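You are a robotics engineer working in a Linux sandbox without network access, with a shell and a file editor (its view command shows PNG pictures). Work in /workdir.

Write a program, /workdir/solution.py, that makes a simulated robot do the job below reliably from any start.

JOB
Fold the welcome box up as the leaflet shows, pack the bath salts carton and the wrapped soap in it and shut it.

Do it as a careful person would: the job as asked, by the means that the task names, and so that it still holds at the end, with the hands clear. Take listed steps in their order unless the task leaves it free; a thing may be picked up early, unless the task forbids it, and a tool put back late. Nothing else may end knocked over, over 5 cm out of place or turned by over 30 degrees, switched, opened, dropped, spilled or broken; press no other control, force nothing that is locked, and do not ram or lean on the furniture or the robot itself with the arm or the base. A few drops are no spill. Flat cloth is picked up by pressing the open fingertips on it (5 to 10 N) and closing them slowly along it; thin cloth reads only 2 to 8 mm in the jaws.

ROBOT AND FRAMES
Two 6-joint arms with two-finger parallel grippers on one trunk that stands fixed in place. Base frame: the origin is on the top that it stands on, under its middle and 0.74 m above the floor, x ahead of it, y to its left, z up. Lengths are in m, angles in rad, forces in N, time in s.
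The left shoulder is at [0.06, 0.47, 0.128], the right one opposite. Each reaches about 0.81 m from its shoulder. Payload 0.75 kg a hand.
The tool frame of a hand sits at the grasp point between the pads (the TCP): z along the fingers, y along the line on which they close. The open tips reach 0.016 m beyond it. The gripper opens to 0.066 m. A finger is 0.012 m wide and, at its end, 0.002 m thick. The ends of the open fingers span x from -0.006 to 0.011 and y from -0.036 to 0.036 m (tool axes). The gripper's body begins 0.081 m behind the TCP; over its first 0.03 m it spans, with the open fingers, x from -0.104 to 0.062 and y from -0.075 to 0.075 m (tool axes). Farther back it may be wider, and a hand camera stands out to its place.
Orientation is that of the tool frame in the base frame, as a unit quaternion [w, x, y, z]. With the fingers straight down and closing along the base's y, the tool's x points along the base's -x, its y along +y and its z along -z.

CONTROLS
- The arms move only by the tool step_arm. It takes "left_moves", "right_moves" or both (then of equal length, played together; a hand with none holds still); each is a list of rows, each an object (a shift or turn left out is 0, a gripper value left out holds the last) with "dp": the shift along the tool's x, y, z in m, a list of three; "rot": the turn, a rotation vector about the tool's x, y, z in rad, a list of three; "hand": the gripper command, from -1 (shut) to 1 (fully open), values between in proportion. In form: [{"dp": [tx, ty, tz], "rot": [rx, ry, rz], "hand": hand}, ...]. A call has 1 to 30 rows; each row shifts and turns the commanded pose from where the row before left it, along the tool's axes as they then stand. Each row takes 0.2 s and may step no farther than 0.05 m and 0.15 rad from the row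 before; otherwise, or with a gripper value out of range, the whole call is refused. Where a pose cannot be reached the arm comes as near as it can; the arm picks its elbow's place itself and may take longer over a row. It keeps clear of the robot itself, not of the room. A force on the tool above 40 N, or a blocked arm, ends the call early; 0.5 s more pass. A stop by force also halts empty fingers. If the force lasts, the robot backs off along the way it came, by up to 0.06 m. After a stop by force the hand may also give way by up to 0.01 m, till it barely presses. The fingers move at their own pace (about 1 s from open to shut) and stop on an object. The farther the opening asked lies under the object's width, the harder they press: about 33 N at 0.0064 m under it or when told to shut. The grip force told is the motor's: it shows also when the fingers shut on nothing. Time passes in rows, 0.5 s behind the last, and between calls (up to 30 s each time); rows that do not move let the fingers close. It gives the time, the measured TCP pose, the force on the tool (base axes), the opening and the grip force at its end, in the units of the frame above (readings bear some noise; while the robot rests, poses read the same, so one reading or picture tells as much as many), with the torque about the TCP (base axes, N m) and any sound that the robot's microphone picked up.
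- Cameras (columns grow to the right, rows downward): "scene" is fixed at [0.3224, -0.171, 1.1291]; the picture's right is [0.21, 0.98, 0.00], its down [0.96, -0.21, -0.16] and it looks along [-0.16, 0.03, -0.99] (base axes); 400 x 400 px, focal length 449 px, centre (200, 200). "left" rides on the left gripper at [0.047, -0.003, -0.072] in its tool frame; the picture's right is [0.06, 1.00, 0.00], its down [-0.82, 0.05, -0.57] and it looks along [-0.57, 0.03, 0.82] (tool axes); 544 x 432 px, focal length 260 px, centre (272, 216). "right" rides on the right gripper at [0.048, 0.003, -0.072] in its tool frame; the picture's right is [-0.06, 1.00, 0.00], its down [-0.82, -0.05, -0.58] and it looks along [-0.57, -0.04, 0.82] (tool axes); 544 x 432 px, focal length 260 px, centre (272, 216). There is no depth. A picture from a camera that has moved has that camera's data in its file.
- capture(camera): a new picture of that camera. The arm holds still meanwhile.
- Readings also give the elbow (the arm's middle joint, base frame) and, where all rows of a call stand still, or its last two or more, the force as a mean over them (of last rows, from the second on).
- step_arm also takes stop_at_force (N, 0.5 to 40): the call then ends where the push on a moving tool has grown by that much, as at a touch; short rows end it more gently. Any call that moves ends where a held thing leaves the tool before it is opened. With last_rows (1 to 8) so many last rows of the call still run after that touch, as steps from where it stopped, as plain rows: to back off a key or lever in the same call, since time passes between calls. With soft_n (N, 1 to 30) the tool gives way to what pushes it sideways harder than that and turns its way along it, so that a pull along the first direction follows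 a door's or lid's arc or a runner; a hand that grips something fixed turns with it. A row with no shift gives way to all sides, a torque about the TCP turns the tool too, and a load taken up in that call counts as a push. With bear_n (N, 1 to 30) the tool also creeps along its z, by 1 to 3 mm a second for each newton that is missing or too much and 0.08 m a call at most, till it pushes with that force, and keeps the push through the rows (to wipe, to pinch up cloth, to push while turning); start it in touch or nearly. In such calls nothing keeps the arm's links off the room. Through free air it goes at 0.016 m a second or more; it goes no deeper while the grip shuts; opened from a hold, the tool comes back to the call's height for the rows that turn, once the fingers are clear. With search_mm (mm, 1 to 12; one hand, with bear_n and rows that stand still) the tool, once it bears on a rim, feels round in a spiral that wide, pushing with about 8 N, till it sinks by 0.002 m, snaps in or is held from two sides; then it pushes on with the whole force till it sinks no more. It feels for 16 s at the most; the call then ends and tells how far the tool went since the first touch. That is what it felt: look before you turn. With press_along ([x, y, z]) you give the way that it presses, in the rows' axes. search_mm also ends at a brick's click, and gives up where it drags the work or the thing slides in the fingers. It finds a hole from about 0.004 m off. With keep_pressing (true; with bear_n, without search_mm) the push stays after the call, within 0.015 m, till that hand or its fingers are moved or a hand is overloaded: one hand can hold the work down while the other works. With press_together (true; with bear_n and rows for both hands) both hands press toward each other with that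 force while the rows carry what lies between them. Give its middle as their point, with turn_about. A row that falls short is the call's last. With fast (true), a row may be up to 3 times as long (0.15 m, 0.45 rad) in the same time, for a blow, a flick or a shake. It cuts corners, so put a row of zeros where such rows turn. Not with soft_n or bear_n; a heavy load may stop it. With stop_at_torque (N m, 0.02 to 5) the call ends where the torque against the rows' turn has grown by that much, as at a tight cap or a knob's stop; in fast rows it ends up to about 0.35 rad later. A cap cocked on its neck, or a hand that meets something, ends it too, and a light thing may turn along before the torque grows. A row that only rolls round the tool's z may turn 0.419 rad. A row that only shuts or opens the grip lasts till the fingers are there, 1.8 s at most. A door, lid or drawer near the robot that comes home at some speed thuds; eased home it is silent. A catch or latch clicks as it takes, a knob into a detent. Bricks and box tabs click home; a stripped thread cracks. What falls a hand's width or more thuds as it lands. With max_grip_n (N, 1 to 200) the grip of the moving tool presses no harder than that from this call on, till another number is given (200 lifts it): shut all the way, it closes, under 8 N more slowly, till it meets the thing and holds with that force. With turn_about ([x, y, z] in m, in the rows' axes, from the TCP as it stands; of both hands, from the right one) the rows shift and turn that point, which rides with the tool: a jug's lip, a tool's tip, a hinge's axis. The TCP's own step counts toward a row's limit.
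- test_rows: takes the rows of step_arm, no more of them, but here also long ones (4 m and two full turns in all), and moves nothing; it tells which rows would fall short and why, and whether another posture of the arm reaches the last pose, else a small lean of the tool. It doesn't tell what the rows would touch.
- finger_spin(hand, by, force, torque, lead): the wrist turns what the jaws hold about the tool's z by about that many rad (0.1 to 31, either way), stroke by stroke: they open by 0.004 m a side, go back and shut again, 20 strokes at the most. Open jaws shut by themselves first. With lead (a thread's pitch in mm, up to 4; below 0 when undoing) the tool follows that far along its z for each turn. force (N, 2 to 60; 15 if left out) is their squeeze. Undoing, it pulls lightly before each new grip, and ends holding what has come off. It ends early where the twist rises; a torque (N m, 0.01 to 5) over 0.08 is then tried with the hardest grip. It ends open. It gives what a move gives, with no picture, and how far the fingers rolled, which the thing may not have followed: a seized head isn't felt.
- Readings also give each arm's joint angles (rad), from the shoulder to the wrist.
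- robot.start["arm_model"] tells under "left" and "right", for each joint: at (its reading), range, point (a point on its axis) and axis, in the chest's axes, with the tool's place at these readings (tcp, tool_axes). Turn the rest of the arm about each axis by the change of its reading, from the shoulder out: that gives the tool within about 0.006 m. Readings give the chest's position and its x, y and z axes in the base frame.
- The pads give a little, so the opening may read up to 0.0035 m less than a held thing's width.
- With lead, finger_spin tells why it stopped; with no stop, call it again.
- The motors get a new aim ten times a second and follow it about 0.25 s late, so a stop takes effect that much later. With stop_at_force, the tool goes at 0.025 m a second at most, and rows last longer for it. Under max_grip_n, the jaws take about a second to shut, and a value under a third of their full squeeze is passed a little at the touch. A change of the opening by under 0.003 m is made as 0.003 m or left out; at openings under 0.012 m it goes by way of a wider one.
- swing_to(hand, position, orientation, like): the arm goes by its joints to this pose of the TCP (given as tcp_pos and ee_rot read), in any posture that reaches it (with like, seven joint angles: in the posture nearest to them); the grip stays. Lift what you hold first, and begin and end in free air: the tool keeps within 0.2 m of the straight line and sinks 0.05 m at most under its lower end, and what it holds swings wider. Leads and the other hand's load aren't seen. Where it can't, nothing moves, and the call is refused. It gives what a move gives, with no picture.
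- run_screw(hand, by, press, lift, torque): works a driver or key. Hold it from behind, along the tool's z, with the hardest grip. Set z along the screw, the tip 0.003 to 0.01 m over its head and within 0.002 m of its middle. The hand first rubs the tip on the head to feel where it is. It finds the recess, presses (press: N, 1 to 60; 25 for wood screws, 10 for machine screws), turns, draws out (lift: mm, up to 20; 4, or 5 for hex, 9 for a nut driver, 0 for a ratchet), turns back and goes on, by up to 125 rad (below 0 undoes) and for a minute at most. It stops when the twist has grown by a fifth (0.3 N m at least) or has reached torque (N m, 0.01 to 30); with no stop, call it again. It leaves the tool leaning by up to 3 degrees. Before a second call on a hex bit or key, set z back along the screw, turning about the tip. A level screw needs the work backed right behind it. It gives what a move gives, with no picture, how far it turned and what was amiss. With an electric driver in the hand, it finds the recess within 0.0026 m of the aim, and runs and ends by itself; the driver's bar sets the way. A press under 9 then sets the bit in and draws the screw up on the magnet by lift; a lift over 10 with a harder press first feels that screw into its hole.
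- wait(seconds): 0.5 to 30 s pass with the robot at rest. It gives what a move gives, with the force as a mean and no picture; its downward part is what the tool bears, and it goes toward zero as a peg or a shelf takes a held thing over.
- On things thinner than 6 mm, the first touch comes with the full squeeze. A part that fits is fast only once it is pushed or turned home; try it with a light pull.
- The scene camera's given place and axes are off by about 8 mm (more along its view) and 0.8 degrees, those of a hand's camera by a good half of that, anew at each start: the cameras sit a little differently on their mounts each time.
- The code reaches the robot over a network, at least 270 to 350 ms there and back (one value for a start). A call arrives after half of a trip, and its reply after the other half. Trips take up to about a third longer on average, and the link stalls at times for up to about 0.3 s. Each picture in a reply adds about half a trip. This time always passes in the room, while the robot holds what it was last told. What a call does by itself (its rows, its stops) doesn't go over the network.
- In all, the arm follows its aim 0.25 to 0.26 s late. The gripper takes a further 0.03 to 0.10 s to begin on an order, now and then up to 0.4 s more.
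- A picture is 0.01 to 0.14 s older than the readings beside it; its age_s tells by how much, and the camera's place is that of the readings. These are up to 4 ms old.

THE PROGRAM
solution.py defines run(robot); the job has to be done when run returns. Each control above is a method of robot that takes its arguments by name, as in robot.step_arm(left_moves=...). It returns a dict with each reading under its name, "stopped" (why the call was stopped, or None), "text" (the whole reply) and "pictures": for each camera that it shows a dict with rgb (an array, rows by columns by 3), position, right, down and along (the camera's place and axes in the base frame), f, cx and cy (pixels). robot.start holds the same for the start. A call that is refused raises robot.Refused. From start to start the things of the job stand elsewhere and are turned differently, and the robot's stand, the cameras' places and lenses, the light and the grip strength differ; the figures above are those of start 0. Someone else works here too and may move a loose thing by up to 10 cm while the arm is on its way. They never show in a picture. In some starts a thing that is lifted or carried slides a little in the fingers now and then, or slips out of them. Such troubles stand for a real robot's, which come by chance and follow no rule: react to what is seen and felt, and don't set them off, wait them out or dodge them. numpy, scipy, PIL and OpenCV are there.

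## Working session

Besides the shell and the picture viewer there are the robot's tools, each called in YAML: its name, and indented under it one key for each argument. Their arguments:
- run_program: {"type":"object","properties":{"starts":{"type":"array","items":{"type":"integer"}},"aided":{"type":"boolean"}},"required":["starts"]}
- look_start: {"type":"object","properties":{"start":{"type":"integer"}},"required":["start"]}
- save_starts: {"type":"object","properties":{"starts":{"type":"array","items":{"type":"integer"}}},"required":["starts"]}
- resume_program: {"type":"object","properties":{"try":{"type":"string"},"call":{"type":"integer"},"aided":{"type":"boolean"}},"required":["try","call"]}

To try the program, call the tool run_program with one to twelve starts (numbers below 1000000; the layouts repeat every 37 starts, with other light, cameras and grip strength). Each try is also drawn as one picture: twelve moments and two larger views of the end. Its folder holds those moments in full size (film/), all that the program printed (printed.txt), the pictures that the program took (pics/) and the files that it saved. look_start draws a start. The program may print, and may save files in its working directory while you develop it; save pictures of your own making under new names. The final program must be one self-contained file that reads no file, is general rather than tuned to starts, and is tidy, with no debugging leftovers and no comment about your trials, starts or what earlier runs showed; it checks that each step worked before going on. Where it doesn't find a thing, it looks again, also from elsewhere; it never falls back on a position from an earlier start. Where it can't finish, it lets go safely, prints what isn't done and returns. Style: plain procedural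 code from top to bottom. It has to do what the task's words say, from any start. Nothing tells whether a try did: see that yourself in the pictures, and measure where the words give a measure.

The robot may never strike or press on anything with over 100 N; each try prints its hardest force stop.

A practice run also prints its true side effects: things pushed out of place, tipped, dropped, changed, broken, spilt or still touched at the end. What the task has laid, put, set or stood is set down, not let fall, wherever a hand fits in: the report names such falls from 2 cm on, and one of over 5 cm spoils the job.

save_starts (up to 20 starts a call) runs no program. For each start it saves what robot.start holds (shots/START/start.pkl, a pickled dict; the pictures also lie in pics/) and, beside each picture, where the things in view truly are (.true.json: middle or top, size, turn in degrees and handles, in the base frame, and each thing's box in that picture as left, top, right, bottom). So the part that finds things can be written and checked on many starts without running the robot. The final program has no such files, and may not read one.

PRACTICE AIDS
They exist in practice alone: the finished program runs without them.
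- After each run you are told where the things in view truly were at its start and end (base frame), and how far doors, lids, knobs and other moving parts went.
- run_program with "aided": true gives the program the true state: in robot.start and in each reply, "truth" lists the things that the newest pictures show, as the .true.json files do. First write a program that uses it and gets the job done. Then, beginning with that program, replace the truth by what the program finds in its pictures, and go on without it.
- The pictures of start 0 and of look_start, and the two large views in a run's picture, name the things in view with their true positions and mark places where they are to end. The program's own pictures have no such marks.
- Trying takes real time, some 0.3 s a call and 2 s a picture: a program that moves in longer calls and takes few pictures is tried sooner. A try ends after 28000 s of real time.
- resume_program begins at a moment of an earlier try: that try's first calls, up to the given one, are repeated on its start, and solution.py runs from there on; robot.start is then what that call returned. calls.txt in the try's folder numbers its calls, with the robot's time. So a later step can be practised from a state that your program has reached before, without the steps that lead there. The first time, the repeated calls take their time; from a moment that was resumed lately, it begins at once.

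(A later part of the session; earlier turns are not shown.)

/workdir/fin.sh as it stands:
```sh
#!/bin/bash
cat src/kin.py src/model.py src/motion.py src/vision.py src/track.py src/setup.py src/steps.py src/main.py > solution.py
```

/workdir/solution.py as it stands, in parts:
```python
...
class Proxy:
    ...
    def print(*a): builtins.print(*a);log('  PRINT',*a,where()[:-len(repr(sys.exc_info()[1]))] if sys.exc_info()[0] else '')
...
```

```bash
cd /workdir && cat src/kin.py src/model.py src/motion.py
```

```text
"""Fold the welcome box, pack the bath salts carton and the wrapped soap in it, and shut it.

Both arms are first calibrated on the flat blank. From then on the program measures the box's folds in its pictures,
does the first thing that is not yet as the leaflet shows it, and measures again.
"""

from collections import Counter
from contextlib import suppress
from itertools import product

import cv2
import numpy as np
from scipy.spatial.distance import cdist
from scipy.spatial.transform import Rotation


# ---------------------------------------------------------------- frames and joints

HANDS = ("left", "right")
EX, EY, EZ = np.eye(3)
SHOULDER = {"left": np.array([0.06, 0.47, 0.128]), "right": np.array([0.06, -0.47, 0.128])}
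JOINT_SIGNS = {"left": np.array([-1, 1, 1, -1, 1, -1]), "right": np.ones(6)}
UPPER_ARM, FOREARM, WRIST_TO_TCP = np.array([0.05955, 0, 0.3]), 0.3, 0.1998
JOINT_RANGE = np.array([[-3.05, 3.05], [-1.81, 1.22], [0.035, 3.1], [-3.05, 3.05], [-1.83, 2.19], [-3.05, 3.05]])
FULL_GAP = 0.066
TIP = np.array([0.0025, 0, 0.016])


def rot(v):
    return cv2.Rodrigues(np.asarray(v, float))[0]


def rotvec(R):
    return Rotation.from_matrix(R).as_rotvec()


def unit(v):
    v = np.asarray(v, float)
    return v / np.linalg.norm(v)


def frame(R=np.eye(3), p=(0, 0, 0)):
    T = np.eye(4)
    T[:3, :3], T[:3, 3] = R, p
    return T


def inv(T):
    return frame(T[:3, :3].T, -T[:3, :3].T @ T[:3, 3])


def apply(T, points):
    return np.asarray(points, float) @ T[:3, :3].T + T[:3, 3]


def turn_about(point, axis, angle):
    R = rot(np.asarray(axis, float) * angle)
    return frame(R, point - R @ point)


def read_pose(reply, hand):
    """The tool's pose from the shoulder, as the motors tell it."""
    w, x, y, z = reply[hand + "_ee_rot"]
    return frame(Rotation.from_quat([x, y, z, w]).as_matrix(), reply[hand + "_tcp_pos"] - SHOULDER[hand])


def read_joints(reply, hand):
    return np.delete(reply[hand + "_joint angles"], 2) * JOINT_SIGNS[hand]


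def rz(a):
    c, s = np.cos(a), np.sin(a)
    return np.array([[c, -s, 0], [s, c, 0], [0, 0, 1.0]])


def ry(a):
    c, s = np.cos(a), np.sin(a)
    return np.array([[c, 0, s], [0, 1.0, 0], [-s, 0, c]])


def chain(q):
    """The tool's pose from the shoulder."""
    R = rz(q[0]) @ ry(q[1])
    p = R @ UPPER_ARM
    R = R @ ry(q[2])
    p = p + R[:, 2] * FOREARM
    R = R @ rz(q[3]) @ ry(q[4]) @ rz(q[5])
    return frame(R, p + R[:, 2] * WRIST_TO_TCP)


def wrap(a):
    return (a + np.pi) % (2 * np.pi) - np.pi


def unchain(T, near=None):
    """Joint angles for a tool pose from the shoulder, in the wrist posture closest to `near`."""
    w = T[:3, 3] - T[:3, 2] * WRIST_TO_TCP
    upper, bend = np.linalg.norm(UPPER_ARM), np.arctan2(UPPER_ARM[0], UPPER_ARM[2])
    waist = np.arctan2(w[1], w[0])
    elbow = np.arccos(np.clip((w @ w - upper ** 2 - FOREARM ** 2) / (2 * upper * FOREARM), -1, 1))
    shoulder = np.arctan2(np.hypot(w[0], w[1]), w[2]) - np.arctan2(FOREARM * np.sin(elbow), upper + FOREARM * np.cos(elbow))
    M = (rz(waist) @ ry(shoulder + elbow)).T @ T[:3, :3]
    roll, pitch = np.arctan2(M[1, 2], M[0, 2]), np.arccos(np.clip(M[2, 2], -1, 1))
    if near is not None and abs(wrap(roll - near[3])) > np.pi / 2:
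        roll, pitch = wrap(roll + np.pi), -pitch
    N = (rz(roll) @ ry(pitch)).T @ M
    return np.array([waist, shoulder - bend, elbow + bend, roll, pitch, np.arctan2(N[1, 0], N[0, 0])])


bases = {hand: frame(p=SHOULDER[hand]) for hand in HANDS}


def forward(hand, q):
    return bases[hand] @ chain(q)


def inverse(hand, T, near=None):
    return unchain(inv(bases[hand]) @ T, near)


def arm_statics(hand, q):
    """The joints' axes and places, and the torque of the arm's own weight about each."""
    waist = rz(q[0])
    upper = waist @ ry(q[1])
    fore = upper @ ry(q[2])
    rolled = fore @ rz(q[3])
    tool_z = (rolled @ ry(q[4]))[:, 2]
    elbow = upper @ UPPER_ARM
    wrist = elbow + fore[:, 2] * FOREARM
    axes = np.array([EZ, waist[:, 1], waist[:, 1], fore[:, 2], rolled[:, 1], tool_z])
    places = np.array([0 * elbow, 0 * elbow, elbow, wrist, wrist, wrist])
    links = ((2, 0.8, 0.75 * elbow), (3, 1.1, elbow + 0.15 * fore[:, 2]), (5, 1.0, wrist + 0.09 * tool_z))
    torque = np.zeros(6)
    for joints, mass, centre in links:
        torque[:joints] += -9.81 * mass * np.cross(axes[:joints], centre - places[:joints])[:, 2]
    return axes, apply(bases[hand], places), torque


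# ---------------------------------------------------------------- the box
# Box frame: origin under the middle of the floor, x along its length, y toward the lid, z up.

CARD = 0.0016
SALTS, SOAP = "bath salts carton", "wrapped soap"
ITEMS = {SALTS: np.array([0.085, 0.05, 0.017]), SOAP: np.array([0.075, 0.048, 0.018])}


def make_panels():
    """Each panel: name, parent, a point and the axis of its crease, its outline on the flat blank."""
    def mirrored(half):
        return half + [(-x, y) for x, y in half[::-1]]
    notch = [(10.5 * np.sin(a), -112.8 + 10.5 * np.cos(a)) for a in np.radians([12, 38, 64, 90])]
    corner = [(52 + 22 * np.cos(a), 252 + 22 * np.sin(a)) for a in np.radians([0, 22, 45, 68, 90])]
    ear = [(83.3, 58.2), (131.5, 58.2), (135.4, 62.2), (135.4, 95.7), (110.3, 109.9), (83.3, 111.5)]
    wing = [(77.5, 115.4), (85, 116.8), (95, 121.4), (105, 130.3), (115, 143.5), (126.7, 162), (126.7, 201.3),
            (77.5, 218.2)]
    table = [("floor", None, (0, 0), EX, mirrored([(85.7, -56), (85.7, 56)])),
             ("front", "floor", (0, -56), -EX, mirrored(notch + [(83.3, -112.8), (83.3, -56)])),
             ("back", "floor", (0, 56), EX, mirrored([(83.3, 56), (83.3, 112.8)])),
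             ("lid", "back", (0, 112.8), EX, mirrored([(77.5, 112.8), (77.5, 222.6)])),
             ("tuck", "lid", (0, 222.6), EX, mirrored([(74, 222.6)] + corner))]
    for s, side in ((1, "+"), (-1, "-")):
        for name, parent, x, outline in (
                ("front ear", "front", 83.3, [(x, -y) for x, y in ear[::-1]]),
                ("back ear", "back", 83.3, ear),
                ("wing", "lid", 77.5, wing),
                ("outer", "floor", 85.7, [(85.7, -56.8), (142.8, -56.8), (142.8, 56.8), (85.7, 56.8)]),
                ("rim", "outer" + side, 142.8, [(142.8, -54), (147.6, -54), (147.6, 54), (142.8, 54)]),
                ("inner", "rim" + side, 147.6, [(147.6, -53.5), (203.3, -51), (203.3, 51), (147.6, 53.5)])):
            table.append((name + side, parent, (s * x, 0), -s * EY, [(s * x, y) for x, y in outline[::s]]))
    return {name: {"parent": parent, "pivot": np.array([x / 1000, y / 1000, CARD / 2]), "axis": axis,
                   "outline": np.array(outline) / 1000} for name, parent, (x, y), axis, outline in table}


def inside(outline, points):
    a, b = outline, np.roll(outline, -1, 0)
    x, y = points[:, :1], points[:, 1:2]
    crossed = (a[:, 1] > y) != (b[:, 1] > y)
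    at = a[:, 0] + (y - a[:, 1]) * (b[:, 0] - a[:, 0]) / (b[:, 1] - a[:, 1] + 1e-12)
    return (crossed & (x < at)).sum(1) % 2 == 1


def make_edges():
    """Points along the panels' outlines and the floor's slots: panel, place, direction, cut or creased."""
    loops = [(k, panel["outline"]) for k, panel in enumerate(PANELS.values())]
    slot = np.array([(-1.8, -12), (-1.8, 12), (1.8, 12), (1.8, -12)])
    slots = [(0, (slot + (x, y)) / 1000) for x in (-81.3, 81.3) for y in (-29.7, 29.7)]
    rows = []
    for k, outline in loops + slots:
        for a, b in zip(outline, np.roll(outline, -1, 0)):
            count = max(1, round(np.linalg.norm(b - a) / 0.004))
            rows += [(k, *(a + (b - a) * (i + 0.5) / count), CARD / 2, *unit(b - a), 0) for i in range(count)]
    rows = np.array(rows)
    panel, place, along = rows[:, 0].astype(int), rows[:, 1:4], rows[:, 4:]
    beyond = place + 0.0004 * np.cross(along, EZ)
    creased = np.any([inside(outline, beyond) & (panel != k) for k, outline in loops], 0)
    return {"panel": panel, "place": place, "along": along, "creased": creased}


def make_surface(name):
    grid = np.mgrid[-0.21:0.21:0.014, -0.119:0.28:0.014].reshape(2, -1).T
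    grid = grid[inside(PANELS[name]["outline"], grid)]
    return np.r_[np.c_[grid, np.full(len(grid), CARD / 2)], EDGES["place"][EDGES["panel"] == NAMES.index(name)][::2]]


PANELS = make_panels()
NAMES = list(PANELS)
EDGES = make_edges()
SURFACE = {name: make_surface(name) for name in NAMES}


def panel_frames(angles):
    """Where each panel is carried from its place on the flat blank, for fold angles in degrees."""
    frames = {"floor": np.eye(4)}
    for name in NAMES[1:]:
        panel = PANELS[name]
        frames[name] = frames[panel["parent"]] @ turn_about(panel["pivot"], panel["axis"], np.radians(angles.get(name, 0)))
    return frames


# ---------------------------------------------------------------- what is known

class Trouble(Exception):
    """A step did not go as planned."""


class NoRoom(Trouble):
    """A step cannot be done where things now stand."""


link = {}
arms = {hand: {"offset": np.zeros(6), "lead": np.zeros(6), "push": np.zeros(3), "gap": FULL_GAP, "at work": False,
               "balked": []} for hand in HANDS}
mounts = dict.fromkeys(HANDS + ("scene",), np.eye(4))
world = {"box": np.eye(4), "angles": dict.fromkeys(NAMES[1:], 0.0), "tabs": dict.fromkeys(HANDS, 0),
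         "table": (-1.0, 1.0), "clutter": np.zeros((0, 4)), "items": {}}


def other(hand):
    return HANDS[hand == "left"]


def sin(degrees):
    return np.sin(np.radians(degrees))


def cos(degrees):
    return np.cos(np.radians(degrees))


def shifted(T, x=0.0, y=0.0, z=0.0):
    return frame(p=(x, y, z)) @ T


def drawn_back(T, distance):
    return T @ frame(p=(0, 0, -distance))


def tool_pose(place, z, x, point=TIP):
    """The tool pose with these axes that has `point` of the tool at `place`."""
    z = unit(z)
    x = unit(np.asarray(x, float) - z * (z @ x))
    R = np.c_[x, np.cross(z, x), z]
    return frame(R, np.asarray(place, float) - R @ point)


# ---------------------------------------------------------------- moving the arms

STIFFNESS = np.array([55, 210, 190, 50, 70, 9.0])
SAG = np.radians([0, 0.12, 0.1, 0.3, 0.2, 0])
FRICTION = np.radians([0.12, 0.13, 0.13, 0.2, 0.2, 0.16])


def act(control, **arguments):
    reply = link["reply"] = getattr(link["robot"], control)(**arguments)
    if "locking" in world:
        world["tabs"][world["locking"]] += reply["text"].count("click")
    return reply


def motor_joints(hand):
    return unchain(read_pose(link["reply"], hand), read_joints(link["reply"], hand))


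def true_pose(hand):
    return forward(hand, motor_joints(hand) + arms[hand]["offset"])


def aim(hand):
    return forward(hand, arms[hand]["aim"])


def felt_force(hand):
    return np.array(link["reply"][hand + "_contact_force"])


def felt_gap(hand):
    return link["reply"][hand + "_finger_gap"]


def command_for(hand, q):
    """The joint angles to ask for, so that the soft joints come to rest at q."""
    arm = arms[hand]
    arm["lead"] = np.clip(arm["lead"] + (q - arm["aim"]) / 0.002, -1, 1)
    arm["aim"] = q
    axes, places, weight = arm_statics(hand, q)
    torque = np.cross(axes, apply(forward(hand, q), TIP) - places) @ arm["push"]
    return q - arm["offset"] - SAG * weight + (FRICTION + 0.0013 * abs(weight)) * arm["lead"] + torque / STIFFNESS


def swing(hand, q):
    """Go straight through joint space: by the robot's own swing, or row by row where it declines."""
    arm = arms[hand]
    arm["push"] = np.zeros(3)
    stops = np.linspace(arm["aim"], q, int(abs(q - arm["aim"]).max() / 1.3) + 2)
    for start, end in zip(stops, stops[1:]):
        asked = command_for(hand, end)
        T = chain(asked)
        x, y, z, w = Rotation.from_matrix(T[:3, :3]).as_quat()
        try:
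            act("swing_to", hand=hand, position=(SHOULDER[hand] + T[:3, 3]).tolist(), orientation=[w, x, y, z],
                like=np.insert(asked * JOINT_SIGNS[hand], 2, 0).tolist())
            arm["sent"] = T
        except link["robot"].Refused:
            arm["aim"] = start
            count = int((abs(end - start) * [16, 16, 16, 11, 11, 11]).sum()) + 2
            move(hand, [forward(hand, p) for p in np.linspace(start, end, count)[1:]], 0.04)
        if link["reply"]["stopped"]:
            take_up_pose(hand)
            raise Trouble(link["reply"]["stopped"])


def take_up_pose(hand):
    """Go on from where the arm really is; a stop also sets the other arm's command to its reading."""
    arm = arms[hand]
    arm["aim"] = motor_joints(hand) + arm["offset"]
    arm["push"] = np.zeros(3)
    arm["sent"] = chain(command_for(hand, arm["aim"]))
    if link["reply"].get("stopped"):
        arms[other(hand)]["sent"] = read_pose(link["reply"], other(hand))


def lines(stops, step):
    """Poses in small steps from each stop to the next."""
    path = [stops[0]]
    for A, B in zip(stops, stops[1:]):
        turn, shift = rotvec(A[:3, :3].T @ B[:3, :3]), B[:3, 3] - A[:3, 3]
        count = int(max(np.linalg.norm(shift) / step, np.linalg.norm(turn) / 0.1)) + 1
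        path += [frame(A[:3, :3] @ rot(turn * k / count), A[:3, 3] + shift * k / count) for k in range(1, count + 1)]
    return path


def row_to(hand, T):
    arm = arms[hand]
    D = inv(arm["sent"]) @ chain(command_for(hand, inverse(hand, T, arm["aim"])))
    shift, turn = D[:3, 3].round(4), rotvec(D[:3, :3]).round(3)
    arm["sent"] = arm["sent"] @ frame(rot(turn), shift)
    return {"dp": shift.tolist(), "rot": turn.tolist()}


def grip_value(gap):
    return float(np.clip(2 * gap / FULL_GAP - 1, -1, 1))


def move(hand, poses, step=0.015, gap=None, push=None):
    """Lead the tool through poses, while the opening and the tip's push change evenly to new values."""
    arm = arms[hand]
    path = lines([aim(hand), *poses], step)
    pushes = np.linspace(arm["push"], arm["push"] if push is None else push, len(path))
    gaps = np.linspace(arm["gap"], arm["gap"] if gap is None else gap, len(path))
    for first in range(1, len(path), 30):
        rows = []
        for T, arm["push"], arm["gap"] in zip(path[first:first + 30], pushes[first:], gaps[first:]):
            rows.append(row_to(hand, T))
            if gap is not None:
                rows[-1]["hand"] = grip_value(arm["gap"])
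        try:
            reason = act("step_arm", **{hand + "_moves": rows})["stopped"]
        except link["robot"].Refused as refusal:
            reason = str(refusal)
        if reason:
            take_up_pose(hand)
            raise Trouble(reason)
        if "out of reach" in link["reply"]["text"] or "would meet" in link["reply"]["text"]:
            take_up_pose(hand)
            arm["balked"].append(arm["aim"])
            raise NoRoom("the %s arm falls short" % hand)


def set_gap(hand, gap):
    if gap != arms[hand]["gap"]:
        arms[hand]["gap"] = gap
        for _ in range(3):
            if not act("step_arm", **{hand + "_moves": [{"hand": grip_value(gap)}]})["stopped"]:
                return
            take_up_pose(hand)


def push_down(hand, force):
    move(hand, [aim(hand)], push=-force * EZ)


def bear(hand, force, free=None):
    """Push down with this force beyond what the hand felt when free."""
    if free is None:
        free = felt_force(hand)[2]
        push_down(hand, force)
    for _ in range(4):
        missing = force - (felt_force(hand)[2] - free)
        if missing > 1.5:
            push_down(hand, min(0.7 * missing, 5) - arms[hand]["push"][2])


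def feel_down(hand, steps, step, force):
    """Sink step by step till the hand feels this much more force; tells whether it does."""
    free = felt_force(hand)[2]
    for _ in range(steps):
        move(hand, [shifted(aim(hand), z=-step)])
        if felt_force(hand)[2] - free >= force:
            return True
    return False


def press_on(hand, T, force):
    """Feel down to a surface near the pose T and bear on it."""
    move(hand, [shifted(T, z=0.009)])
    move(hand, [shifted(T, z=0.004)], 0.002)
    free = felt_force(hand)[2]
    feel_down(hand, 12, 0.001, 2.5)
    bear(hand, force, free)


# ---------------------------------------------------------------- keeping clear

BODY = np.array([[(-112, -22, -136), (-60, 22, -95)], [(-62, -15, -135), (-20, 15, -105)],
                 [(20, -12, -92), (62, 12, -64)], [(-22, -75, -111), (22, 75, -81)],
                 [(-30, -35, -225), (30, 35, -111)]]) / 1000
FINGER = np.array([[(-7, 0, 4), (11, 6, 16)], [(-10, 0, -10), (13, 12, 4)], [(-15, 0, -28), (17, 20, -10)],
                   [(-21, 0, -50), (22, 31, -28)], [(-25, 0, -81), (25, 37, -50)]]) / 1000
CORNERS = np.array([(i, j, k) for i in (0, 1) for j in (0, 1) for k in (0, 1)])
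POST = np.array([(-0.26 * max(z - 0.07, 0), 0, z, np.interp(z, (0.025, 0.1, 0.7), (0.053, 0.03, 0.05)))
                 for z in np.arange(0, 0.7, 0.025)])
FEET = np.array([(SHOULDER[hand][0] - back, SHOULDER[hand][1], z, radius)
                 for hand in HANDS for back, z, radius in ((0, 0.01, 0.105), (0.11, 0.03, 0.06), (0.16, 0.03, 0.06))])
FIXTURES = np.r_[POST, FEET]
TRUNK = np.r_[POST, [(*SHOULDER[hand][:2], 0.11, 0.1) for hand in HANDS]]


def hand_blocks(gap):
    finger = FINGER + [0, gap / 2, 0]
    return np.concatenate([BODY, finger, finger * [1, -1, 1]])


def block_corners(blocks):
    return (blocks[:, :1] + CORNERS * (blocks[:, 1:] - blocks[:, :1])).reshape(-1, 3)


def balls(points, radius=0.0):
    return np.c_[points, np.full(len(points), radius)]


def link_balls(hand, q):
    places = arm_statics(hand, q)[1]
    return balls(np.r_[np.linspace(places[0], places[2], 7), np.linspace(places[2], places[3], 10)], 0.04)


def arm_balls(hand, q, gap):
    return np.r_[link_balls(hand, q), balls(apply(forward(hand, q), block_corners(hand_blocks(gap))), 0.005)]


def box_points(box, angles):
    frames = panel_frames(angles)
    return np.concatenate([apply(box @ frames[name], SURFACE[name]) for name in NAMES])


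def item_block(name):
    return np.array([[-ITEMS[name] / 2, ITEMS[name] / 2]])


def item_balls(but=None):
    points = [apply(pose, block_corners(item_block(name)) * [length, 1, 1])
              for name, pose in world["items"].items() if name != but for length in (1, 0.33)]
    return balls(np.reshape(points, (-1, 3)))


def scenery():
    return np.r_[FIXTURES, world["clutter"]]


def surroundings(hand, but=None):
    partner, items = arms[other(hand)], item_balls(but)
    outside = (abs(apply(inv(world["box"]), items[:, :3])[:, :2]) > [0.08, 0.056]).any(1)
    flat = world["angles"]["back"] < 50
    return np.r_[scenery(), items[outside | flat], arm_balls(other(hand), partner["aim"], partner["gap"])]


def block_distance(T, blocks, things):
    local = apply(inv(T), things[:, :3])
    close = np.linalg.norm(local - [0, 0, -0.1], axis=1) - things[:, 3] < 0.19
    beyond = abs(local[close, None] - blocks.mean(1)) - abs(blocks[:, 1] - blocks[:, 0]) / 2
    distance = np.linalg.norm(np.maximum(beyond, 0), axis=2) + np.minimum(beyond.max(2), 0)
    return (distance - things[close, 3:]).min(initial=0.06)


def ball_distance(a, b):
    return (cdist(a[:, :3], b[:, :3]) - a[:, 3:] - b[:, 3]).min(initial=1.0)


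def clearance(hand, q, gap, things, card, handling=False):
    """The least room round the arm; while it handles something, its fingers may touch the card and the table's top."""
    T, blocks, links = forward(hand, q), hand_blocks(gap), link_balls(hand, q)
    parts = np.r_[links, balls(apply(T, block_corners(blocks)))]
    parts[len(links) + 8 * len(BODY):, 2] += 0.02 * handling
    off_table = np.max([parts[:, 2], world["table"][0] - parts[:, 0], parts[:, 0] - world["table"][1]], 0) - parts[:, 3]
    return min(off_table.min(), block_distance(T, blocks, np.r_[things, links[:7]]),
               block_distance(T, BODY if handling else blocks, balls(card)),
               ball_distance(links[3:], np.r_[things, balls(card[::4])]))


def willingness(hand, q, gap):
    """From 0 to 1: how readily the robot, which judges its room to itself by the motors' readings, takes this posture."""
    as_read = shifted(chain(q - arms[hand]["offset"]), *SHOULDER[hand])
    return np.interp(block_distance(as_read, hand_blocks(gap), TRUNK), (-0.004, 0.008), (0, 1))


def joint_paths(hand, poses):
    """The joints' way along poses in either wrist posture, each with its room to the limits."""
    first = inverse(hand, poses[0])
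    for start in (first, inverse(hand, poses[0], first + np.pi * np.eye(6)[3])):
        Q = [start]
        for T in poses[1:]:
            Q.append(inverse(hand, T, Q[-1]))
        Q = np.unwrap(Q, axis=0)
        wrists = [np.linalg.norm((drawn_back(T, WRIST_TO_TCP)[:3, 3] - SHOULDER[hand])[:2]) for T in poses]
        yield Q, min((Q - JOINT_RANGE[:, 0]).min(), (JOINT_RANGE[:, 1] - Q).min(), Q[:, 2].min() - 0.45,
                     abs(Q[:, 4]).min() - 0.2, 4 * (min(wrists) - 0.14))


def best_way(hand, options, cards, gap, things):
    """Of (cost, poses, label) options, the one that the arm follows most freely: its score, joint angles and label."""
    def effort(Q):
        return 0.02 * abs(Q[0] - arms[hand]["aim"]).max() + sum(abs(Q - q).max(1).min() < 0.2 for q in arms[hand]["balked"])

    ranked = [(min(room / 0.2, 1), cost + effort(Q), Q, label)
              for cost, poses, label in options for Q, room in joint_paths(hand, poses) if room > 0]
    best = (-np.inf, None, None)
    for ease, cost, Q, label in sorted(ranked, key=lambda way: way[1] - way[0]):
        for k, q in enumerate(Q):
            if ease - cost <= best[0] or ease < 0:
                break
            ease = min(ease, clearance(hand, q, gap, things, cards[min(k, len(cards) - 1)], True) / 0.015,
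                       willingness(hand, q, gap))
        if ease - cost > best[0] and ease >= 0:
            best = (ease - cost, Q, label)
    return best


def raised(q, by):
    """The posture with the wrist this much higher, and drawn in toward the shoulder."""
    T = chain(q)
    out = drawn_back(T, WRIST_TO_TCP)[:2, 3]
    inward = -unit(out) * np.clip(np.linalg.norm(out) - 0.09, 0, 1.2 * by)
    return np.r_[unchain(shifted(T, *inward, by))[:3], q[3:]]


def travel(hand, q, gap=FULL_GAP):
    """Bring the arm to joint angles q by the lowest way that keeps clear of everything."""
    set_gap(hand, gap)
    start, things = arms[hand]["aim"], surroundings(hand)
    card = box_points(world["box"], world["angles"])
    rooms = {}

    def room(a, b):
        key = (a.tobytes(), b.tobytes())
        if key not in rooms:
            count = int((abs(b - a) * [20, 20, 20, 8, 8, 5]).max()) + 2
            rooms[key] = min(clearance(hand, p, gap, things, card) for p in np.linspace(a, b, count))
        return rooms[key]

    enough = min(0.035, room(start, start) - 0.003, room(q, q) - 0.003)
    ways = [[start, q]] + [[start, raised(start, by), raised(q, by), q] for by in (0.05, 0.1, 0.15, 0.22)]
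    ways += [[start, raised(start, by), raised(REST[hand], by), raised(q, by), q] for by in (0, 0.08, 0.16)]
    best = (-np.inf, None)
    for way in ways:
        best = max(best, (min(room(a, b) for a, b in zip(way, way[1:])), way), key=lambda pair: pair[0])
        if best[0] >= enough:
            break
    if best[0] < min(0.0, enough):
        raise Trouble("no free way for the %s arm" % hand)
    for p in best[1][1:]:
        if abs(p - arms[hand]["aim"]).max() > 1e-6:
            swing(hand, p)


REST = {hand: inverse(hand, tool_pose([0.22, side * 0.26, 0.33], [0, -side * sin(22), -cos(22)], side * EY))
        for hand, side in (("left", 1), ("right", -1))}


def rest(hand):
    travel(hand, REST[hand])


def rest_both():
    for hand in HANDS:
        rest(hand)
```

```bash
cd /workdir && cat src/vision.py src/track.py src/setup.py
```

```text
# ---------------------------------------------------------------- pictures

MIDDLE = (0.15, 0.0)
wood_tones = {}


def camera_pose(picture):
    U, _, V = np.linalg.svd(np.c_[picture["right"], picture["down"], picture["along"]])
    return frame(U @ V, picture["position"])


def nudge(values):
    return frame(rot(values[:3]), values[3:])


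def project(view, points):
    local = (points - view["T"][:3, 3]) @ view["T"][:3, :3]
    return np.clip(view["centre"] + view["f"] * local[..., :2] / np.maximum(local[..., 2:], 1e-4), -9000, 9000)


def sample(image, pixels):
    rows = pixels.reshape(-1, pixels.shape[-2], 2).astype(np.float32)
    return cv2.remap(image, rows, None, cv2.INTER_LINEAR).reshape(pixels.shape[:-1] + image.shape[2:])


def blur(image, sigma):
    return cv2.GaussianBlur(image.astype(np.float32), (0, 0), sigma)


def slopes(image):
    return cv2.Sobel(image, cv2.CV_32F, 1, 0) / 8, cv2.Sobel(image, cv2.CV_32F, 0, 1) / 8


def clear_of_robot(view):
    """1 where the picture shows nothing of the robot itself, else 0."""
    hidden = np.zeros(view["rgb"].shape[:2], np.uint8)
    round_parts = [POST * [1, 1, 1, 0.9]]
    for hand in HANDS:
        blocks = hand_blocks(felt_gap(hand))[len(BODY) * (hand == view["camera"]):]
        for corners in apply(true_pose(hand), block_corners(blocks)).reshape(-1, 8, 3):
            if hand == view["camera"] or apply(inv(view["T"]), corners)[:, 2].min() > 0.01:
                cv2.fillConvexPoly(hidden, cv2.convexHull(project(view, corners).astype(np.int32)), 1)
        if hand != view["camera"]:
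            round_parts.append(link_balls(hand, arms[hand]["aim"]))
    for ball in np.concatenate(round_parts):
        depth = apply(inv(view["T"]), ball[:3])[2]
        if depth > 0.08:
            cv2.circle(hidden, project(view, ball[:3]).astype(int).tolist(), int(view["f"] * ball[3] / depth), 1, -1)
    return 1 - cv2.dilate(hidden, np.ones((5, 5))).astype(np.float32)


def lens_pose(view):
    camera = view["camera"]
    if camera in HANDS:
        return forward(camera, view["joints"] + arms[camera]["offset"]) @ arms[camera]["lens"] @ mounts[camera]
    return view["given"] @ mounts[camera]


def make_view(camera, picture):
    view = {"camera": camera, "rgb": picture["rgb"], "f": picture["f"], "given": camera_pose(picture),
            "centre": np.array([picture["cx"], picture["cy"]]) - 0.5}
    if camera in HANDS:
        view["joints"] = unchain(shifted(view["given"], *-SHOULDER[camera]) @ inv(arms[camera]["lens"]), arms[camera]["aim"])
    view["T"] = lens_pose(view)
    view["clear"] = clear_of_robot(view)
    return view


def take_view(camera):
    return make_view(camera, link["robot"].capture(camera=camera)["pictures"][camera])


def take_views():
    return [take_view(camera) for camera in mounts]


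def plane(centre, half, cell):
    """A square grid of points at table height."""
    steps = np.arange(-half, half, cell)
    return np.dstack(np.meshgrid(centre[0] + steps, centre[1] + steps, 0.0, indexing="ij"))


CELL = 0.005
TABLE = plane(MIDDLE, 0.75, CELL)


def from_map(table_map, points):
    return sample(table_map, (points - TABLE[0, 0])[..., 1::-1] / CELL)


def inland(points):
    """How far from the table's free edge."""
    return (points[..., 0] - world["edge"]) * np.cos(world["facing"])


def colours(view):
    """Which pixels show what, judged by their tint and brightness against the wooden top."""
    if "colours" not in view:
        r, g, b = np.log(blur(view["rgb"], 0.7) + 2).transpose(2, 0, 1)
        tone = np.dstack([r - g, g - b, g])
        if view["camera"] not in wood_tones:
            pixels = project(view, plane(MIDDLE, 0.45, 0.008))
            seen = sample(tone, pixels)[sample(view["clear"], pixels) > 0.99]
            wood_tones[view["camera"]] = np.median(seen[seen[:, 0] > np.percentile(seen[:, 0], 95) - 0.12], 0)
        red, yellow, light = (tone - wood_tones[view["camera"]]).transpose(2, 0, 1)
        masks = {"anything": 1,
                 "wood": (red - 0.45 * yellow > -0.05) & (abs(yellow) < 0.25),
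                 "card": (abs(red + 0.21) < 0.1) & (abs(yellow + 0.22) < 0.16) & (light > 0.45),
                 "paper": (red < -0.12) & (yellow < 0) & (light > 0.5),
                 SALTS: (red - 0.45 * yellow > -0.06) & (yellow < -0.42) & (light > -1.2),
                 SOAP: (yellow - 2 * red > 0.7) & (red < -0.2) & (light > -1.5)}
        view["colours"] = {name: mask * view["clear"] for name, mask in masks.items()}
    return view["colours"]


def share(views, colour, points):
    """How much of the views that see each point show this colour there."""
    pixels = [project(view, points) for view in views]
    seen = sum(sample(view["clear"], at) for view, at in zip(views, pixels))
    return sum(sample(colours(view)[colour], at) for view, at in zip(views, pixels)) / np.maximum(seen, 1)


def on_table(x, y, yaw):
    return frame(rz(yaw), (x, y, 0))


def yaw_of(T):
    return np.arctan2(T[1, 0], T[0, 0])


def flat_pose(T):
    return np.array([*T[:2, 3], yaw_of(T)])


def placed(poses, points):
    """The points as they lie at each of the poses (x, y, yaw)."""
    c, s = np.cos(poses[:, 2:]), np.sin(poses[:, 2:])
    x, y, z = points.T
    return np.dstack([poses[:, :1] + c * x - s * y, poses[:, 1:2] + s * x + c * y, z + 0 * c])


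def search(score, centre, half, step, rounds):
    """The best of a grid of values round a centre, and of ever finer grids round that."""
    best, half, step = np.array([centre, half, step], float)
    for _ in range(rounds):
        axes = [c + s * np.arange(-round(h / s), round(h / s) + 1) for c, h, s in zip(best, half, step)]
        grid = np.stack(np.meshgrid(*axes), -1).reshape(-1, len(best))
        scores = np.concatenate([score(part) for part in np.array_split(grid, len(grid) // 1000 + 1)])
        best, half, step = grid[scores.argmax()], np.minimum(half, step), step / 2
    return best, scores.max()


# ---------------------------------------------------------------- finding things on the table

def on_blank(points):
    return np.any([inside(panel["outline"], points) for panel in PANELS.values()], 0)


OUTWARD = np.cross(EDGES["along"], EZ)
FREE_EDGE = ~EDGES["creased"] & ~np.any([inside(panel["outline"], EDGES["place"] + 0.003 * OUTWARD) & (EDGES["panel"] != k)
                                         for k, panel in enumerate(PANELS.values())], 0)


def find_blank(views, centre, half):
    """Where the flat blank's shape best covers card and leaves out wood."""
    border = (EDGES["place"] + 0.014 * OUTWARD)[::8]
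    border = border[~on_blank(border)]
    within = (EDGES["place"] - 0.014 * OUTWARD)[FREE_EDGE][::7]
    card = blur(share(views, "card", TABLE) - share(views, "wood", TABLE), 1.5)
    weights = np.r_[np.full(len(within), 0.5 / len(within)), np.full(len(border), -0.5 / len(border))]

    def score(poses):
        return from_map(card, placed(poses, np.r_[within, border])) @ weights

    pose, fit = search(score, centre, half, (0.016, 0.016, 0.1), 4)
    return on_table(*pose), fit


def leaflet_points(across, up):
    """Points on the face of the standing leaflet, from the middle of its foot."""
    return np.array([(0.1 * v, 0.21 * u, 0.28 * v) for u in across for v in up])


def find_leaflet(views, facing):
    face = leaflet_points(np.linspace(-0.95, 0.95, 11), (0.025, 0.25, 0.5, 0.75, 0.97))
    within, beside = (np.r_[leaflet_points((-size, size), np.linspace(0.05, 0.95, 7)),
                            leaflet_points(np.linspace(-0.9, 0.9, 9), [size])] for size in (0.96, 1.05))
    before = leaflet_points(np.linspace(-1, 1, 13), [0]) - 0.012 * EX
    signs = ((face, "paper", 1), (face, "wood", -1), (within, "paper", 0.5), (within, "wood", -0.5),
             (beside, "paper", -0.7), (before, "wood", 0.5))

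    def score(poses):
        return sum(weight * share(views, colour, placed(poses, points)).mean(1) for points, colour, weight in signs)

    pose, _ = search(score, (MIDDLE[0] + 0.33 * np.cos(facing), 0, facing), (0.2, 0.42, 0.35), (0.02, 0.03, 0.117), 4)
    return on_table(*pose)


def find_table_edge(views, facing):
    """The x of the table's free edge."""
    band = np.array([(x, y, 0) for x in (0.002, 0.006, 0.012, 0.02) for y in np.arange(-0.35, 0.36, 0.01)])

    def score(poses):
        return (share(views, "wood", placed(poses, band)) - share(views, "wood", placed(poses, -band))).mean(1)

    pose, fit = search(score, (MIDDLE[0] - 0.3 * np.cos(facing), 0, facing), (0.25, 0, 0), (0.004, 1, 1), 3)
    if fit < 0.1:
        raise Trouble("the table's edge is not in sight")
    return pose[0]


def item_map(view, colour):
    """For each pixel: whether it shows this colour or the ground, and whether neither robot nor raised card hides it."""
    clear, card, masks = view["clear"].copy(), np.zeros_like(view["clear"]), colours(view)
    for name, F in panel_frames(world["angles"]).items():
        corners = apply(world["box"] @ F, np.pad(PANELS[name]["outline"], ((0, 0), (0, 1))))
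        cv2.fillPoly(card, [project(view, corners).astype(np.int32)], 0.6)
        if corners[:, 2].max() > 0.02:
            cv2.fillPoly(clear, [project(view, np.maximum(corners, (-np.inf, -np.inf, 0.02))).astype(np.int32)], 0)
    return np.dstack([np.where(masks[colour], 1, -np.maximum(masks["wood"], card)) * clear, clear])


def find_block(views, colour, size, near, reach, turn=1.4, barred=None):
    """The pose of a block of this colour and size within reach of a pose, and how well it fits, up to 1."""
    rim = np.array([(u, v) for u in np.linspace(-1, 1, 5) for v in np.linspace(-1, 1, 4) if 1 in (abs(u), abs(v))])
    rings = np.array([(*spot, z) for offset in (-0.007, -0.002, 0.002, 0.007) for z in (-size[2] / 2, size[2] / 2)
                      for spot in rim * (size[:2] / 2 + offset)])
    maps = [item_map(view, colour) for view in views]

    def score(poses):
        points = apply(near, placed(poses, rings))
        sums = sum(sample(image, project(view, points)) for view, image in zip(views, maps))
        shown = (sums[..., 0] / np.maximum(sums[..., 1], 1)).reshape(len(poses), 4, 2, -1)
        inner, outer = shown[:, :2].mean((1, 2, 3)), shown[:, 2:].min(2).mean((1, 2))
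        allowed = barred is None or np.linalg.norm(points.mean(1) - barred, axis=1) > 0.05
        return np.minimum(inner, (inner - outer) / 2) * allowed

    pose, fit = search(score, (0, 0, 0), (reach, reach, turn), (0.014, 0.014, 0.47), 5)
    return near @ on_table(*pose), fit


# ---------------------------------------------------------------- calibrating on the flat blank

def twist(T):
    return np.r_[rotvec(T[:3, :3]), T[:3, 3]]


def normals_in(view, points, along):
    pixels = project(view, points)
    ahead = project(view, points + 1e-4 * along) - pixels
    return pixels, ahead[..., ::-1] * [-1, 1] / (np.linalg.norm(ahead, axis=-1, keepdims=True) + 1e-12)


def fit_outline(view, box):
    """The camera's pose over the flat blank, from its outline, and a weight that tells how sure it is."""
    rgb = blur(view["rgb"], 0.8)
    grey = rgb[..., 1:].mean(2)
    bright, slope = np.percentile(grey, 97), np.dstack(slopes(grey))
    robot = (rgb[..., 0] < 0.5 * bright) & (rgb[..., 0] < 1.3 * rgb[..., 2] + 4)
    robot = cv2.dilate(cv2.morphologyEx(robot.astype(np.uint8), cv2.MORPH_OPEN, np.ones((7, 7))), np.ones((9, 9)))
    usable = np.pad(1 - robot[3:-3, 3:-3], 3).astype(np.float32)
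    points, along = EDGES["place"][FREE_EDGE] + EZ * CARD / 2, EDGES["along"][FREE_EDGE]
    first = inv(box) @ view["T"]
    view = dict(view, T=first)
    stay = np.diag([0.06 ** -2] * 3 + [0.02 ** -2] * 3)
    for reach in (14, 14, 10, 7, 5, 3, 3, 2, 2)[4 * (view["camera"] == "scene"):]:
        pixels, normal = normals_in(view, points, along)
        steps, rows = np.arange(-reach, reach + 0.1, 0.5), np.arange(len(points))
        across = pixels[:, None] + normal[:, None] * steps[:, None]
        drop, free = -(sample(slope, across) * normal[:, None]).sum(2), sample(usable, across)
        peak = (drop * free * np.exp(-0.5 * (steps / reach) ** 2)).argmax(1).clip(1, len(steps) - 2)
        for _ in range(2):
            peak = (peak - 1 + drop[rows[:, None], peak[:, None] + [-1, 0, 1]].argmax(1)).clip(1, len(steps) - 2)
        a, b, c = (drop[rows, peak + k] for k in (-1, 0, 1))
        good = (b > 0.025 * bright) & (free[rows, peak] > 0.99) & (b >= np.maximum(a, c))
        miss = (steps[peak] + 0.25 * (a - c) / np.minimum(a - 2 * b + c, -1e-6))[good]
        local, normal = apply(inv(view["T"]), points[good]), normal[good]
        pull = view["f"] / local[:, 2:] * np.c_[normal, -(normal * local[:, :2]).sum(1) / local[:, 2]]
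        J, change = np.c_[np.cross(pull, local), -pull], np.zeros(6)
        for _ in range(4):
            weighted = J.T / (2 + 2 * ((miss - J @ change) / (0.3 * reach)) ** 2) ** 2
            change = np.linalg.solve(weighted @ J + stay, weighted @ miss + stay @ twist(inv(view["T"]) @ first))
        view["T"] = view["T"] @ nudge(change)
    doubt = np.linalg.inv(weighted @ J + np.eye(6)) + np.diag([0.001 ** 2] * 3 + [0.00025 ** 2] * 3)
    return view["T"], np.linalg.cholesky(np.linalg.inv(doubt)).T * ((abs(miss - J @ change) < 0.7).sum() > 70)


def set_calibration(values):
    """Take on the joints' offsets, the arms' mounts and the cameras' mounts, six values each."""
    for hand, offset, base in zip(HANDS, values, values[2:]):
        arms[hand].update(offset=offset, aim=arms[hand]["aim"] - arms[hand]["offset"] + offset)
        bases[hand] = frame(p=SHOULDER[hand]) @ nudge(base)
    mounts.update(zip(list(mounts), map(nudge, values[4:])))


def calibrate(views, fits):
    """Find the calibration and the blank's place that best explain the views; gives each view's misfit."""
    box = world["box"]
    spread = np.ravel([[0.04] * 6] * 2 + [[0.005, 0.005, 0.001, 0.004, 0.004, 0.001]] * 2 + [[0.008] * 3 + [0.005] * 3] * 2
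                      + [[0.015] * 3 + [0.012] * 3, [0.05] * 6])

    def misfits(values):
        values = values.reshape(-1, 6)
        set_calibration(values)
        world["box"] = box @ on_table(*values[7, :3])
        for view in views:
            view["T"] = lens_pose(view)
        return np.array([weight @ twist(inv(world["box"] @ T) @ view["T"]) for view, (T, weight) in zip(views, fits)])

    values, trust = 0 * spread, np.ones((len(views), 1))
    for scale in (300, 100, 30, 10, 5, 5, 5):
        miss = misfits(values)
        J = np.array([((misfits(values + 1e-6 * step) - miss) * trust).ravel() / 1e-6 for step in np.eye(len(values))])
        values = values - np.linalg.solve(J @ J.T + np.diag(spread ** -2), J @ (miss * trust).ravel() + values / spread ** 2)
        sizes = np.linalg.norm(misfits(values), axis=1)
        trust = 1 / np.hypot(1, sizes[:, None] / scale)
    return np.where([weight.any() for _, weight in fits], sizes, np.inf)


def viewpoints(hand, count):
    """Postures, as unlike as can be, from which the hand's camera sees the blank."""
    random, found = np.random.default_rng(1), []
    things, card = surroundings(hand), box_points(world["box"], world["angles"])[::5]
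    for _ in range(500):
        target = apply(world["box"], random.uniform((-0.09, -0.03, 0), (0.09, 0.12, 0)))
        z = unit([*random.uniform(-1.2, 1.2, 2), -1])
        T = tool_pose(target - z * random.uniform(0.13, 0.3), z, random.normal(size=3)) @ frame(ry(0.15))
        found += [Q[0] for Q, room in joint_paths(hand, [T])
                  if room > 0.1 and abs(Q[0, [0, 3]]).max() < 1.7 and clearance(hand, Q[0], FULL_GAP, things, card) > 0.058]
    if len(found) < count:
        raise Trouble("no room to look at the blank")
    chosen = [min(found, key=lambda q: abs(q - REST[hand]).sum())]
    while len(chosen) < count:
        scale = np.array([2, 2, 2, 1, 1.5, 0.6])
        chosen.append(found[cdist(found * scale, chosen * scale).min(1).argmax()])
    return chosen[:1] + sorted(chosen[1:], key=lambda q: q[5])


# ---------------------------------------------------------------- following the box as it is folded

def make_sheet():
    """Which panel lies at each millimetre of the flat blank."""
    sheet = np.full((600, 600), -1, np.int16)
    for k, panel in enumerate(PANELS.values()):
        cv2.fillPoly(sheet, [np.round(panel["outline"] * 1000 + 300).astype(np.int32)], k)
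    return sheet


SHEET = make_sheet()
MARKS = {key: values[::2] for key, values in EDGES.items()}


def in_sight(eye, points, frames):
    """Which points no panel hides."""
    ends = (points - frames[:, None, :3, 3]) @ frames[:, :3, :3]
    rays = (eye - frames[:, None, :3, 3]) @ frames[:, :3, :3] - ends
    part = (CARD / 2 - ends[..., 2]) / (rays[..., 2] + 1e-12)
    x, y = ((1000 * (ends[..., k] + part * rays[..., k]) + 300.5).clip(0, 599).astype(int) for k in (0, 1))
    return ~((SHEET[y, x] == np.arange(len(frames))[:, None]) & (part > 0.001) & (part < 1)).any(0)


def edge_map(view, width):
    """For each pixel: the direction and strength of the edge there, whether it shows wood, and whether it counts."""
    if ("edges", width) not in view:
        gx, gy = slopes(np.log(blur(view["rgb"], 0.8) + 20))
        power = (gx * gx + gy * gy).mean(2)
        field = np.dstack([(gx * gx - gy * gy).mean(2), 2 * (gx * gy).mean(2)]) / (blur(power, 2) + 0.02 ** 2)[..., None]
        sigma = np.hypot(0.7, width * view["f"] / np.linalg.norm(view["T"][:3, 3] - world["box"][:3, 3]))
        field = blur(field * view["clear"][..., None], sigma) * np.hypot(1, sigma) / 2
        field /= np.maximum(np.linalg.norm(field, axis=2, keepdims=True), 1)
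        wood = cv2.erode(colours(view)["wood"].astype(np.float32), np.ones((3, 3)))
        view["edges", width] = np.dstack([field, blur(wood, sigma), view["clear"]]).astype(np.float32)
    return view["edges", width]


def evidence(views, box, angles, width):
    """For each mark on the box's edges: how much the views show of it, and how much they should."""
    frames = box @ np.array(list(panel_frames(angles).values()))
    own = frames[MARKS["panel"], :3]
    points = np.einsum("nij,nj->ni", own[..., :3], MARKS["place"]) + own[..., 3]
    along = np.einsum("nij,nj->ni", own[..., :3], MARKS["along"])
    within = points + 0.006 * np.cross(own[..., 2], along)
    shown, due = 0, 0
    for view in views:
        pixels, ahead, inner = project(view, np.array([points, points + 0.001 * along, within]))
        (a, b, _, clear), (_, _, wood, _) = sample(edge_map(view, width), np.array([pixels, inner])).transpose(0, 2, 1)
        u, v = (ahead - pixels).T
        length = np.hypot(u, v) + 1e-9
        weight = np.minimum(length, 0.8) * clear * in_sight(view["T"][:3, 3], points, frames) * (1 - 0.6 * MARKS["creased"])
        shown = shown + weight * (a * (v * v - u * u) - 2 * b * u * v) / length ** 2 - 0.4 * wood
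        due = due + weight
    return shown, due


def agreement(views, width=0.0007):
    shown, due = evidence(views, world["box"], world["angles"], width)
    return shown.sum() / (due.sum() + 10)


def fit_box(views, doubts):
    """Fit the box's place and its folds to the views; `doubts` tells by how many degrees each fold may be off."""
    box, guess = world["box"], np.array([0, 0, 0] + [world["angles"][name] for name in doubts])
    spread = np.array([0.012, 0.012, 0.09] + list(doubts.values()))
    grain = np.array([0.0015, 0.0015, 0.011] + [1.2 if name in ("back", "lid") else 2.5 for name in doubts])
    moves = [(step, doubt / size) for step, doubt, size in zip(np.diag(grain), spread, grain)]
    moves += [(grain * ([0, way, 1] + [0] * len(doubts)), 4) for way in (1, -1)]
    linked = [({"back": 2, "lid": -2.8}, 6), ({"lid": 2, "tuck": -4}, 6)]
    for side in "+-":
        linked.append(({"outer" + side: 2, "rim" + side: 2.2, "inner" + side: 1.6}, doubts.get("outer" + side, 0) / 4))
    linked = [(np.array([0, 0, 0] + [steps.get(name, 0) for name in doubts]), reach) for steps, reach in linked]
    moves = [(step, reach) for step, reach in linked if reach > 10] + moves + linked[:2]

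    def shape(values):
        return box @ on_table(*values[:3]), dict(world["angles"], **dict(zip(doubts, values[3:])))

    def score(values, width):
        if not (-45 < values.min() and values.max() < 140):
            return -np.inf
        shown, due = evidence(views, *shape(values), width)
        return (shown - 0.15 * due).sum() - np.log1p((2 * (values - guess) / spread) ** 2).sum()

    values = guess
    for width, stride, most in ((0.003, 2, 30), (0.0015, 1, 60), (0.0007, 0.5, 3), (0.0007, 0.2, 2)):
        for step, reach in moves:
            count = min(round(reach / stride), most)
            values = max((values + k * stride * step for k in range(-count, count + 1)), key=lambda v: score(v, width))
    values[3:][(guess[3:] == 0) & (abs(values[3:]) < 10)] = 0
    world["box"], world["angles"] = shape(values)


def seek_box(views):
    """Find the box, folded as it was, farther from where it was."""
    points = box_points(np.eye(4), world["angles"])[::9]

    def score(poses):
        places = apply(world["box"], placed(poses, points))
        free = (inland(places) > 0) & (from_map(world["room"], places)[..., 1] > 0)
        return ((share(views[-1:], "anything", places) - 2 * share(views[-1:], "wood", places)) * free).mean(1)

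    def edge_score(poses):
        return [evidence(views, world["box"] @ on_table(*pose), world["angles"], 0.003)[0].sum() for pose in poses]

    found = [search(score, (0, 0, turn), (0.15, 0.15, 0), (0.015, 0.015, 1), 2)[0] for turn in np.arange(-0.9, 0.91, 0.06)]
    found = [search(edge_score, pose, (0.021, 0.021, 0), (0.007, 0.007, 1), 1) for pose in found]
    world["box"] = world["box"] @ on_table(*max(found, key=lambda pair: pair[1])[0])


# ---------------------------------------------------------------- getting ready

BOTTLE = np.array([0.02, 0.02, 0.036])


def raise_arms(robot):
    link.update(robot=robot, reply=robot.start)
    for hand in HANDS:
        take_up_pose(hand)
        tool = shifted(read_pose(robot.start, hand), *SHOULDER[hand])
        arms[hand]["lens"] = inv(tool) @ camera_pose(robot.start["pictures"][hand])
    for hand in HANDS:
        swing(hand, raised(arms[hand]["aim"], 0.12))
        swing(hand, REST[hand])


def overview():
    rest_both()
    return take_views()


def look_round():
    """Views from the resting poses, and then with the arms turned to either side."""
    for turn in (0, 0.5, -0.5):
        for hand in HANDS:
            travel(hand, raised(REST[hand], 0.15 * abs(turn)) + np.sign(SHOULDER[hand][1]) * turn * np.eye(6)[0])
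        yield take_views()


def map_room():
    """Note how far each place on the table is from the robot's feet, and from the clutter."""
    places = TABLE[..., :2].reshape(-1, 2)
    groups = [things[things[:, 2] < 0.06] for things in (FIXTURES, world["clutter"])]
    rooms = [(cdist(places, low[:, :2]) - low[:, 3]).min(1) for low in groups]
    world["room"] = np.stack(rooms, 1).reshape(*TABLE.shape[:2], 2).astype(np.float32)


def note_clutter(views):
    """Find the leaflet (in the first three views) and the shampoo bottle, which are to stay where they are."""
    face = leaflet_points(np.linspace(-1, 1, 21), np.linspace(0, 1, 12))
    foot = leaflet_points((-1, 1), np.linspace(0, 2, 12)) * [1, 1, 0]
    world["clutter"] = balls(apply(find_leaflet(views[:3], world["facing"]), np.r_[face, foot]), 0.008)
    soap, _ = find_block(views, SOAP, ITEMS[SOAP], frame(p=(*MIDDLE, ITEMS[SOAP][2] / 2)), 0.45)
    bottle, fit = find_block(views, SOAP, BOTTLE, frame(p=(*MIDDLE, BOTTLE[2] / 2)), 0.45, barred=soap[:3, 3])
    if fit > 0.25:
        world["clutter"] = np.r_[world["clutter"], balls(apply(bottle, [(0, 0, -0.01), (0, 0, 0.025)]), 0.022)]
    map_room()


def note_item(views, name):
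    """See whether an item is still where it was, else where it is now; tells whether it is in sight."""
    size, known = ITEMS[name], world["items"].get(name)
    near, reach = ((*MIDDLE, 0), 0.45) if known is None else (flat_pose(known), 0.14)
    seen, fit = find_block(views, name, size, shifted(on_table(*near), z=size[2] / 2), reach)
    if fit > 0.28 and (known is None or fit > find_block(views, name, size, known, 0.003, 0)[1] + 0.1):
        world["items"][name] = seen
    return fit > 0.28


def survey(views):
    """Find the blank, calibrate both arms on it, and find what else is on the table."""
    world["box"], fit = find_blank(views, (*MIDDLE, 0), (0.3, 0.4, np.pi))
    if fit < 0.2:
        raise Trouble("the flat box is not in sight")
    world["facing"] = 0.0 if world["box"][0, 1] > 0 else np.pi
    note_clutter(views)
    near, views = flat_pose(world["box"]), []
    for hand in HANDS:
        rest(other(hand))
        for q in viewpoints(hand, 8):
            travel(hand, q)
            views.append(take_view(hand))
    views = overview() + views
    calibrate(views, [fit_outline(view, find_blank([view], near, (0.08, 0.08, 0.2))[0]) for view in views])
    if (calibrate(views, [fit_outline(view, world["box"]) for view in views]) > 5).sum() > 3:
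        raise Trouble("the views of the flat box do not agree")
    world["edge"] = find_table_edge(views, world["facing"])
    world["table"] = sorted([world["edge"], world["edge"] + 2 * np.cos(world["facing"])])
    note_clutter(views)
    for name in ITEMS:
        note_item(views[:3], name)


def get_ready():
    for views in look_round():
        try:
            return survey(views)
        except Trouble as trouble:
            print("looking round: %s" % trouble)
            set_calibration(np.zeros((7, 6)))
    raise Trouble("the flat box could not be made out")
```

```bash
cd /workdir && ./fin.sh && awk 'length>128{print FILENAME":"FNR": "length}' solution.py; python3 -m pyflakes solution.py 2>&1 | head; python3 - <<'E'
import re,ast
s=open('solution.py').read()
t=ast.parse(s)
names=[n.name for n in t.body if isinstance(n,(ast.FunctionDef,ast.ClassDef))]
for n in t.body:
    if isinstance(n,ast.Assign):
        for x in ast.walk(n.targets[0]):
            if isinstance(x,ast.Name): names.append(x.id)
    if isinstance(n,(ast.Import,ast.ImportFrom)):
        for a in n.names: names.append(a.asname or a.name)
for n in names:
    if len(re.findall(r'\b'+n+r'\b',s))<2: print('unused',n)
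import collections
print([k for k,v in collections.Counter(names).items() if v>1])
E
md5sum solution.py; wc solution.py
```

```text
python3.13: No module named pyflakes
unused run
[]
aa37ae086690f2d93f185bf34e4e4b8c  solution.py
 2111 11860 93340 solution.py
```

```bash
cd /workdir && mkdir -p old && cp solution.py old/solution_092.py && rm -rf old/src_092 && cp -r src old/src_092
```

```text
(no output)
```

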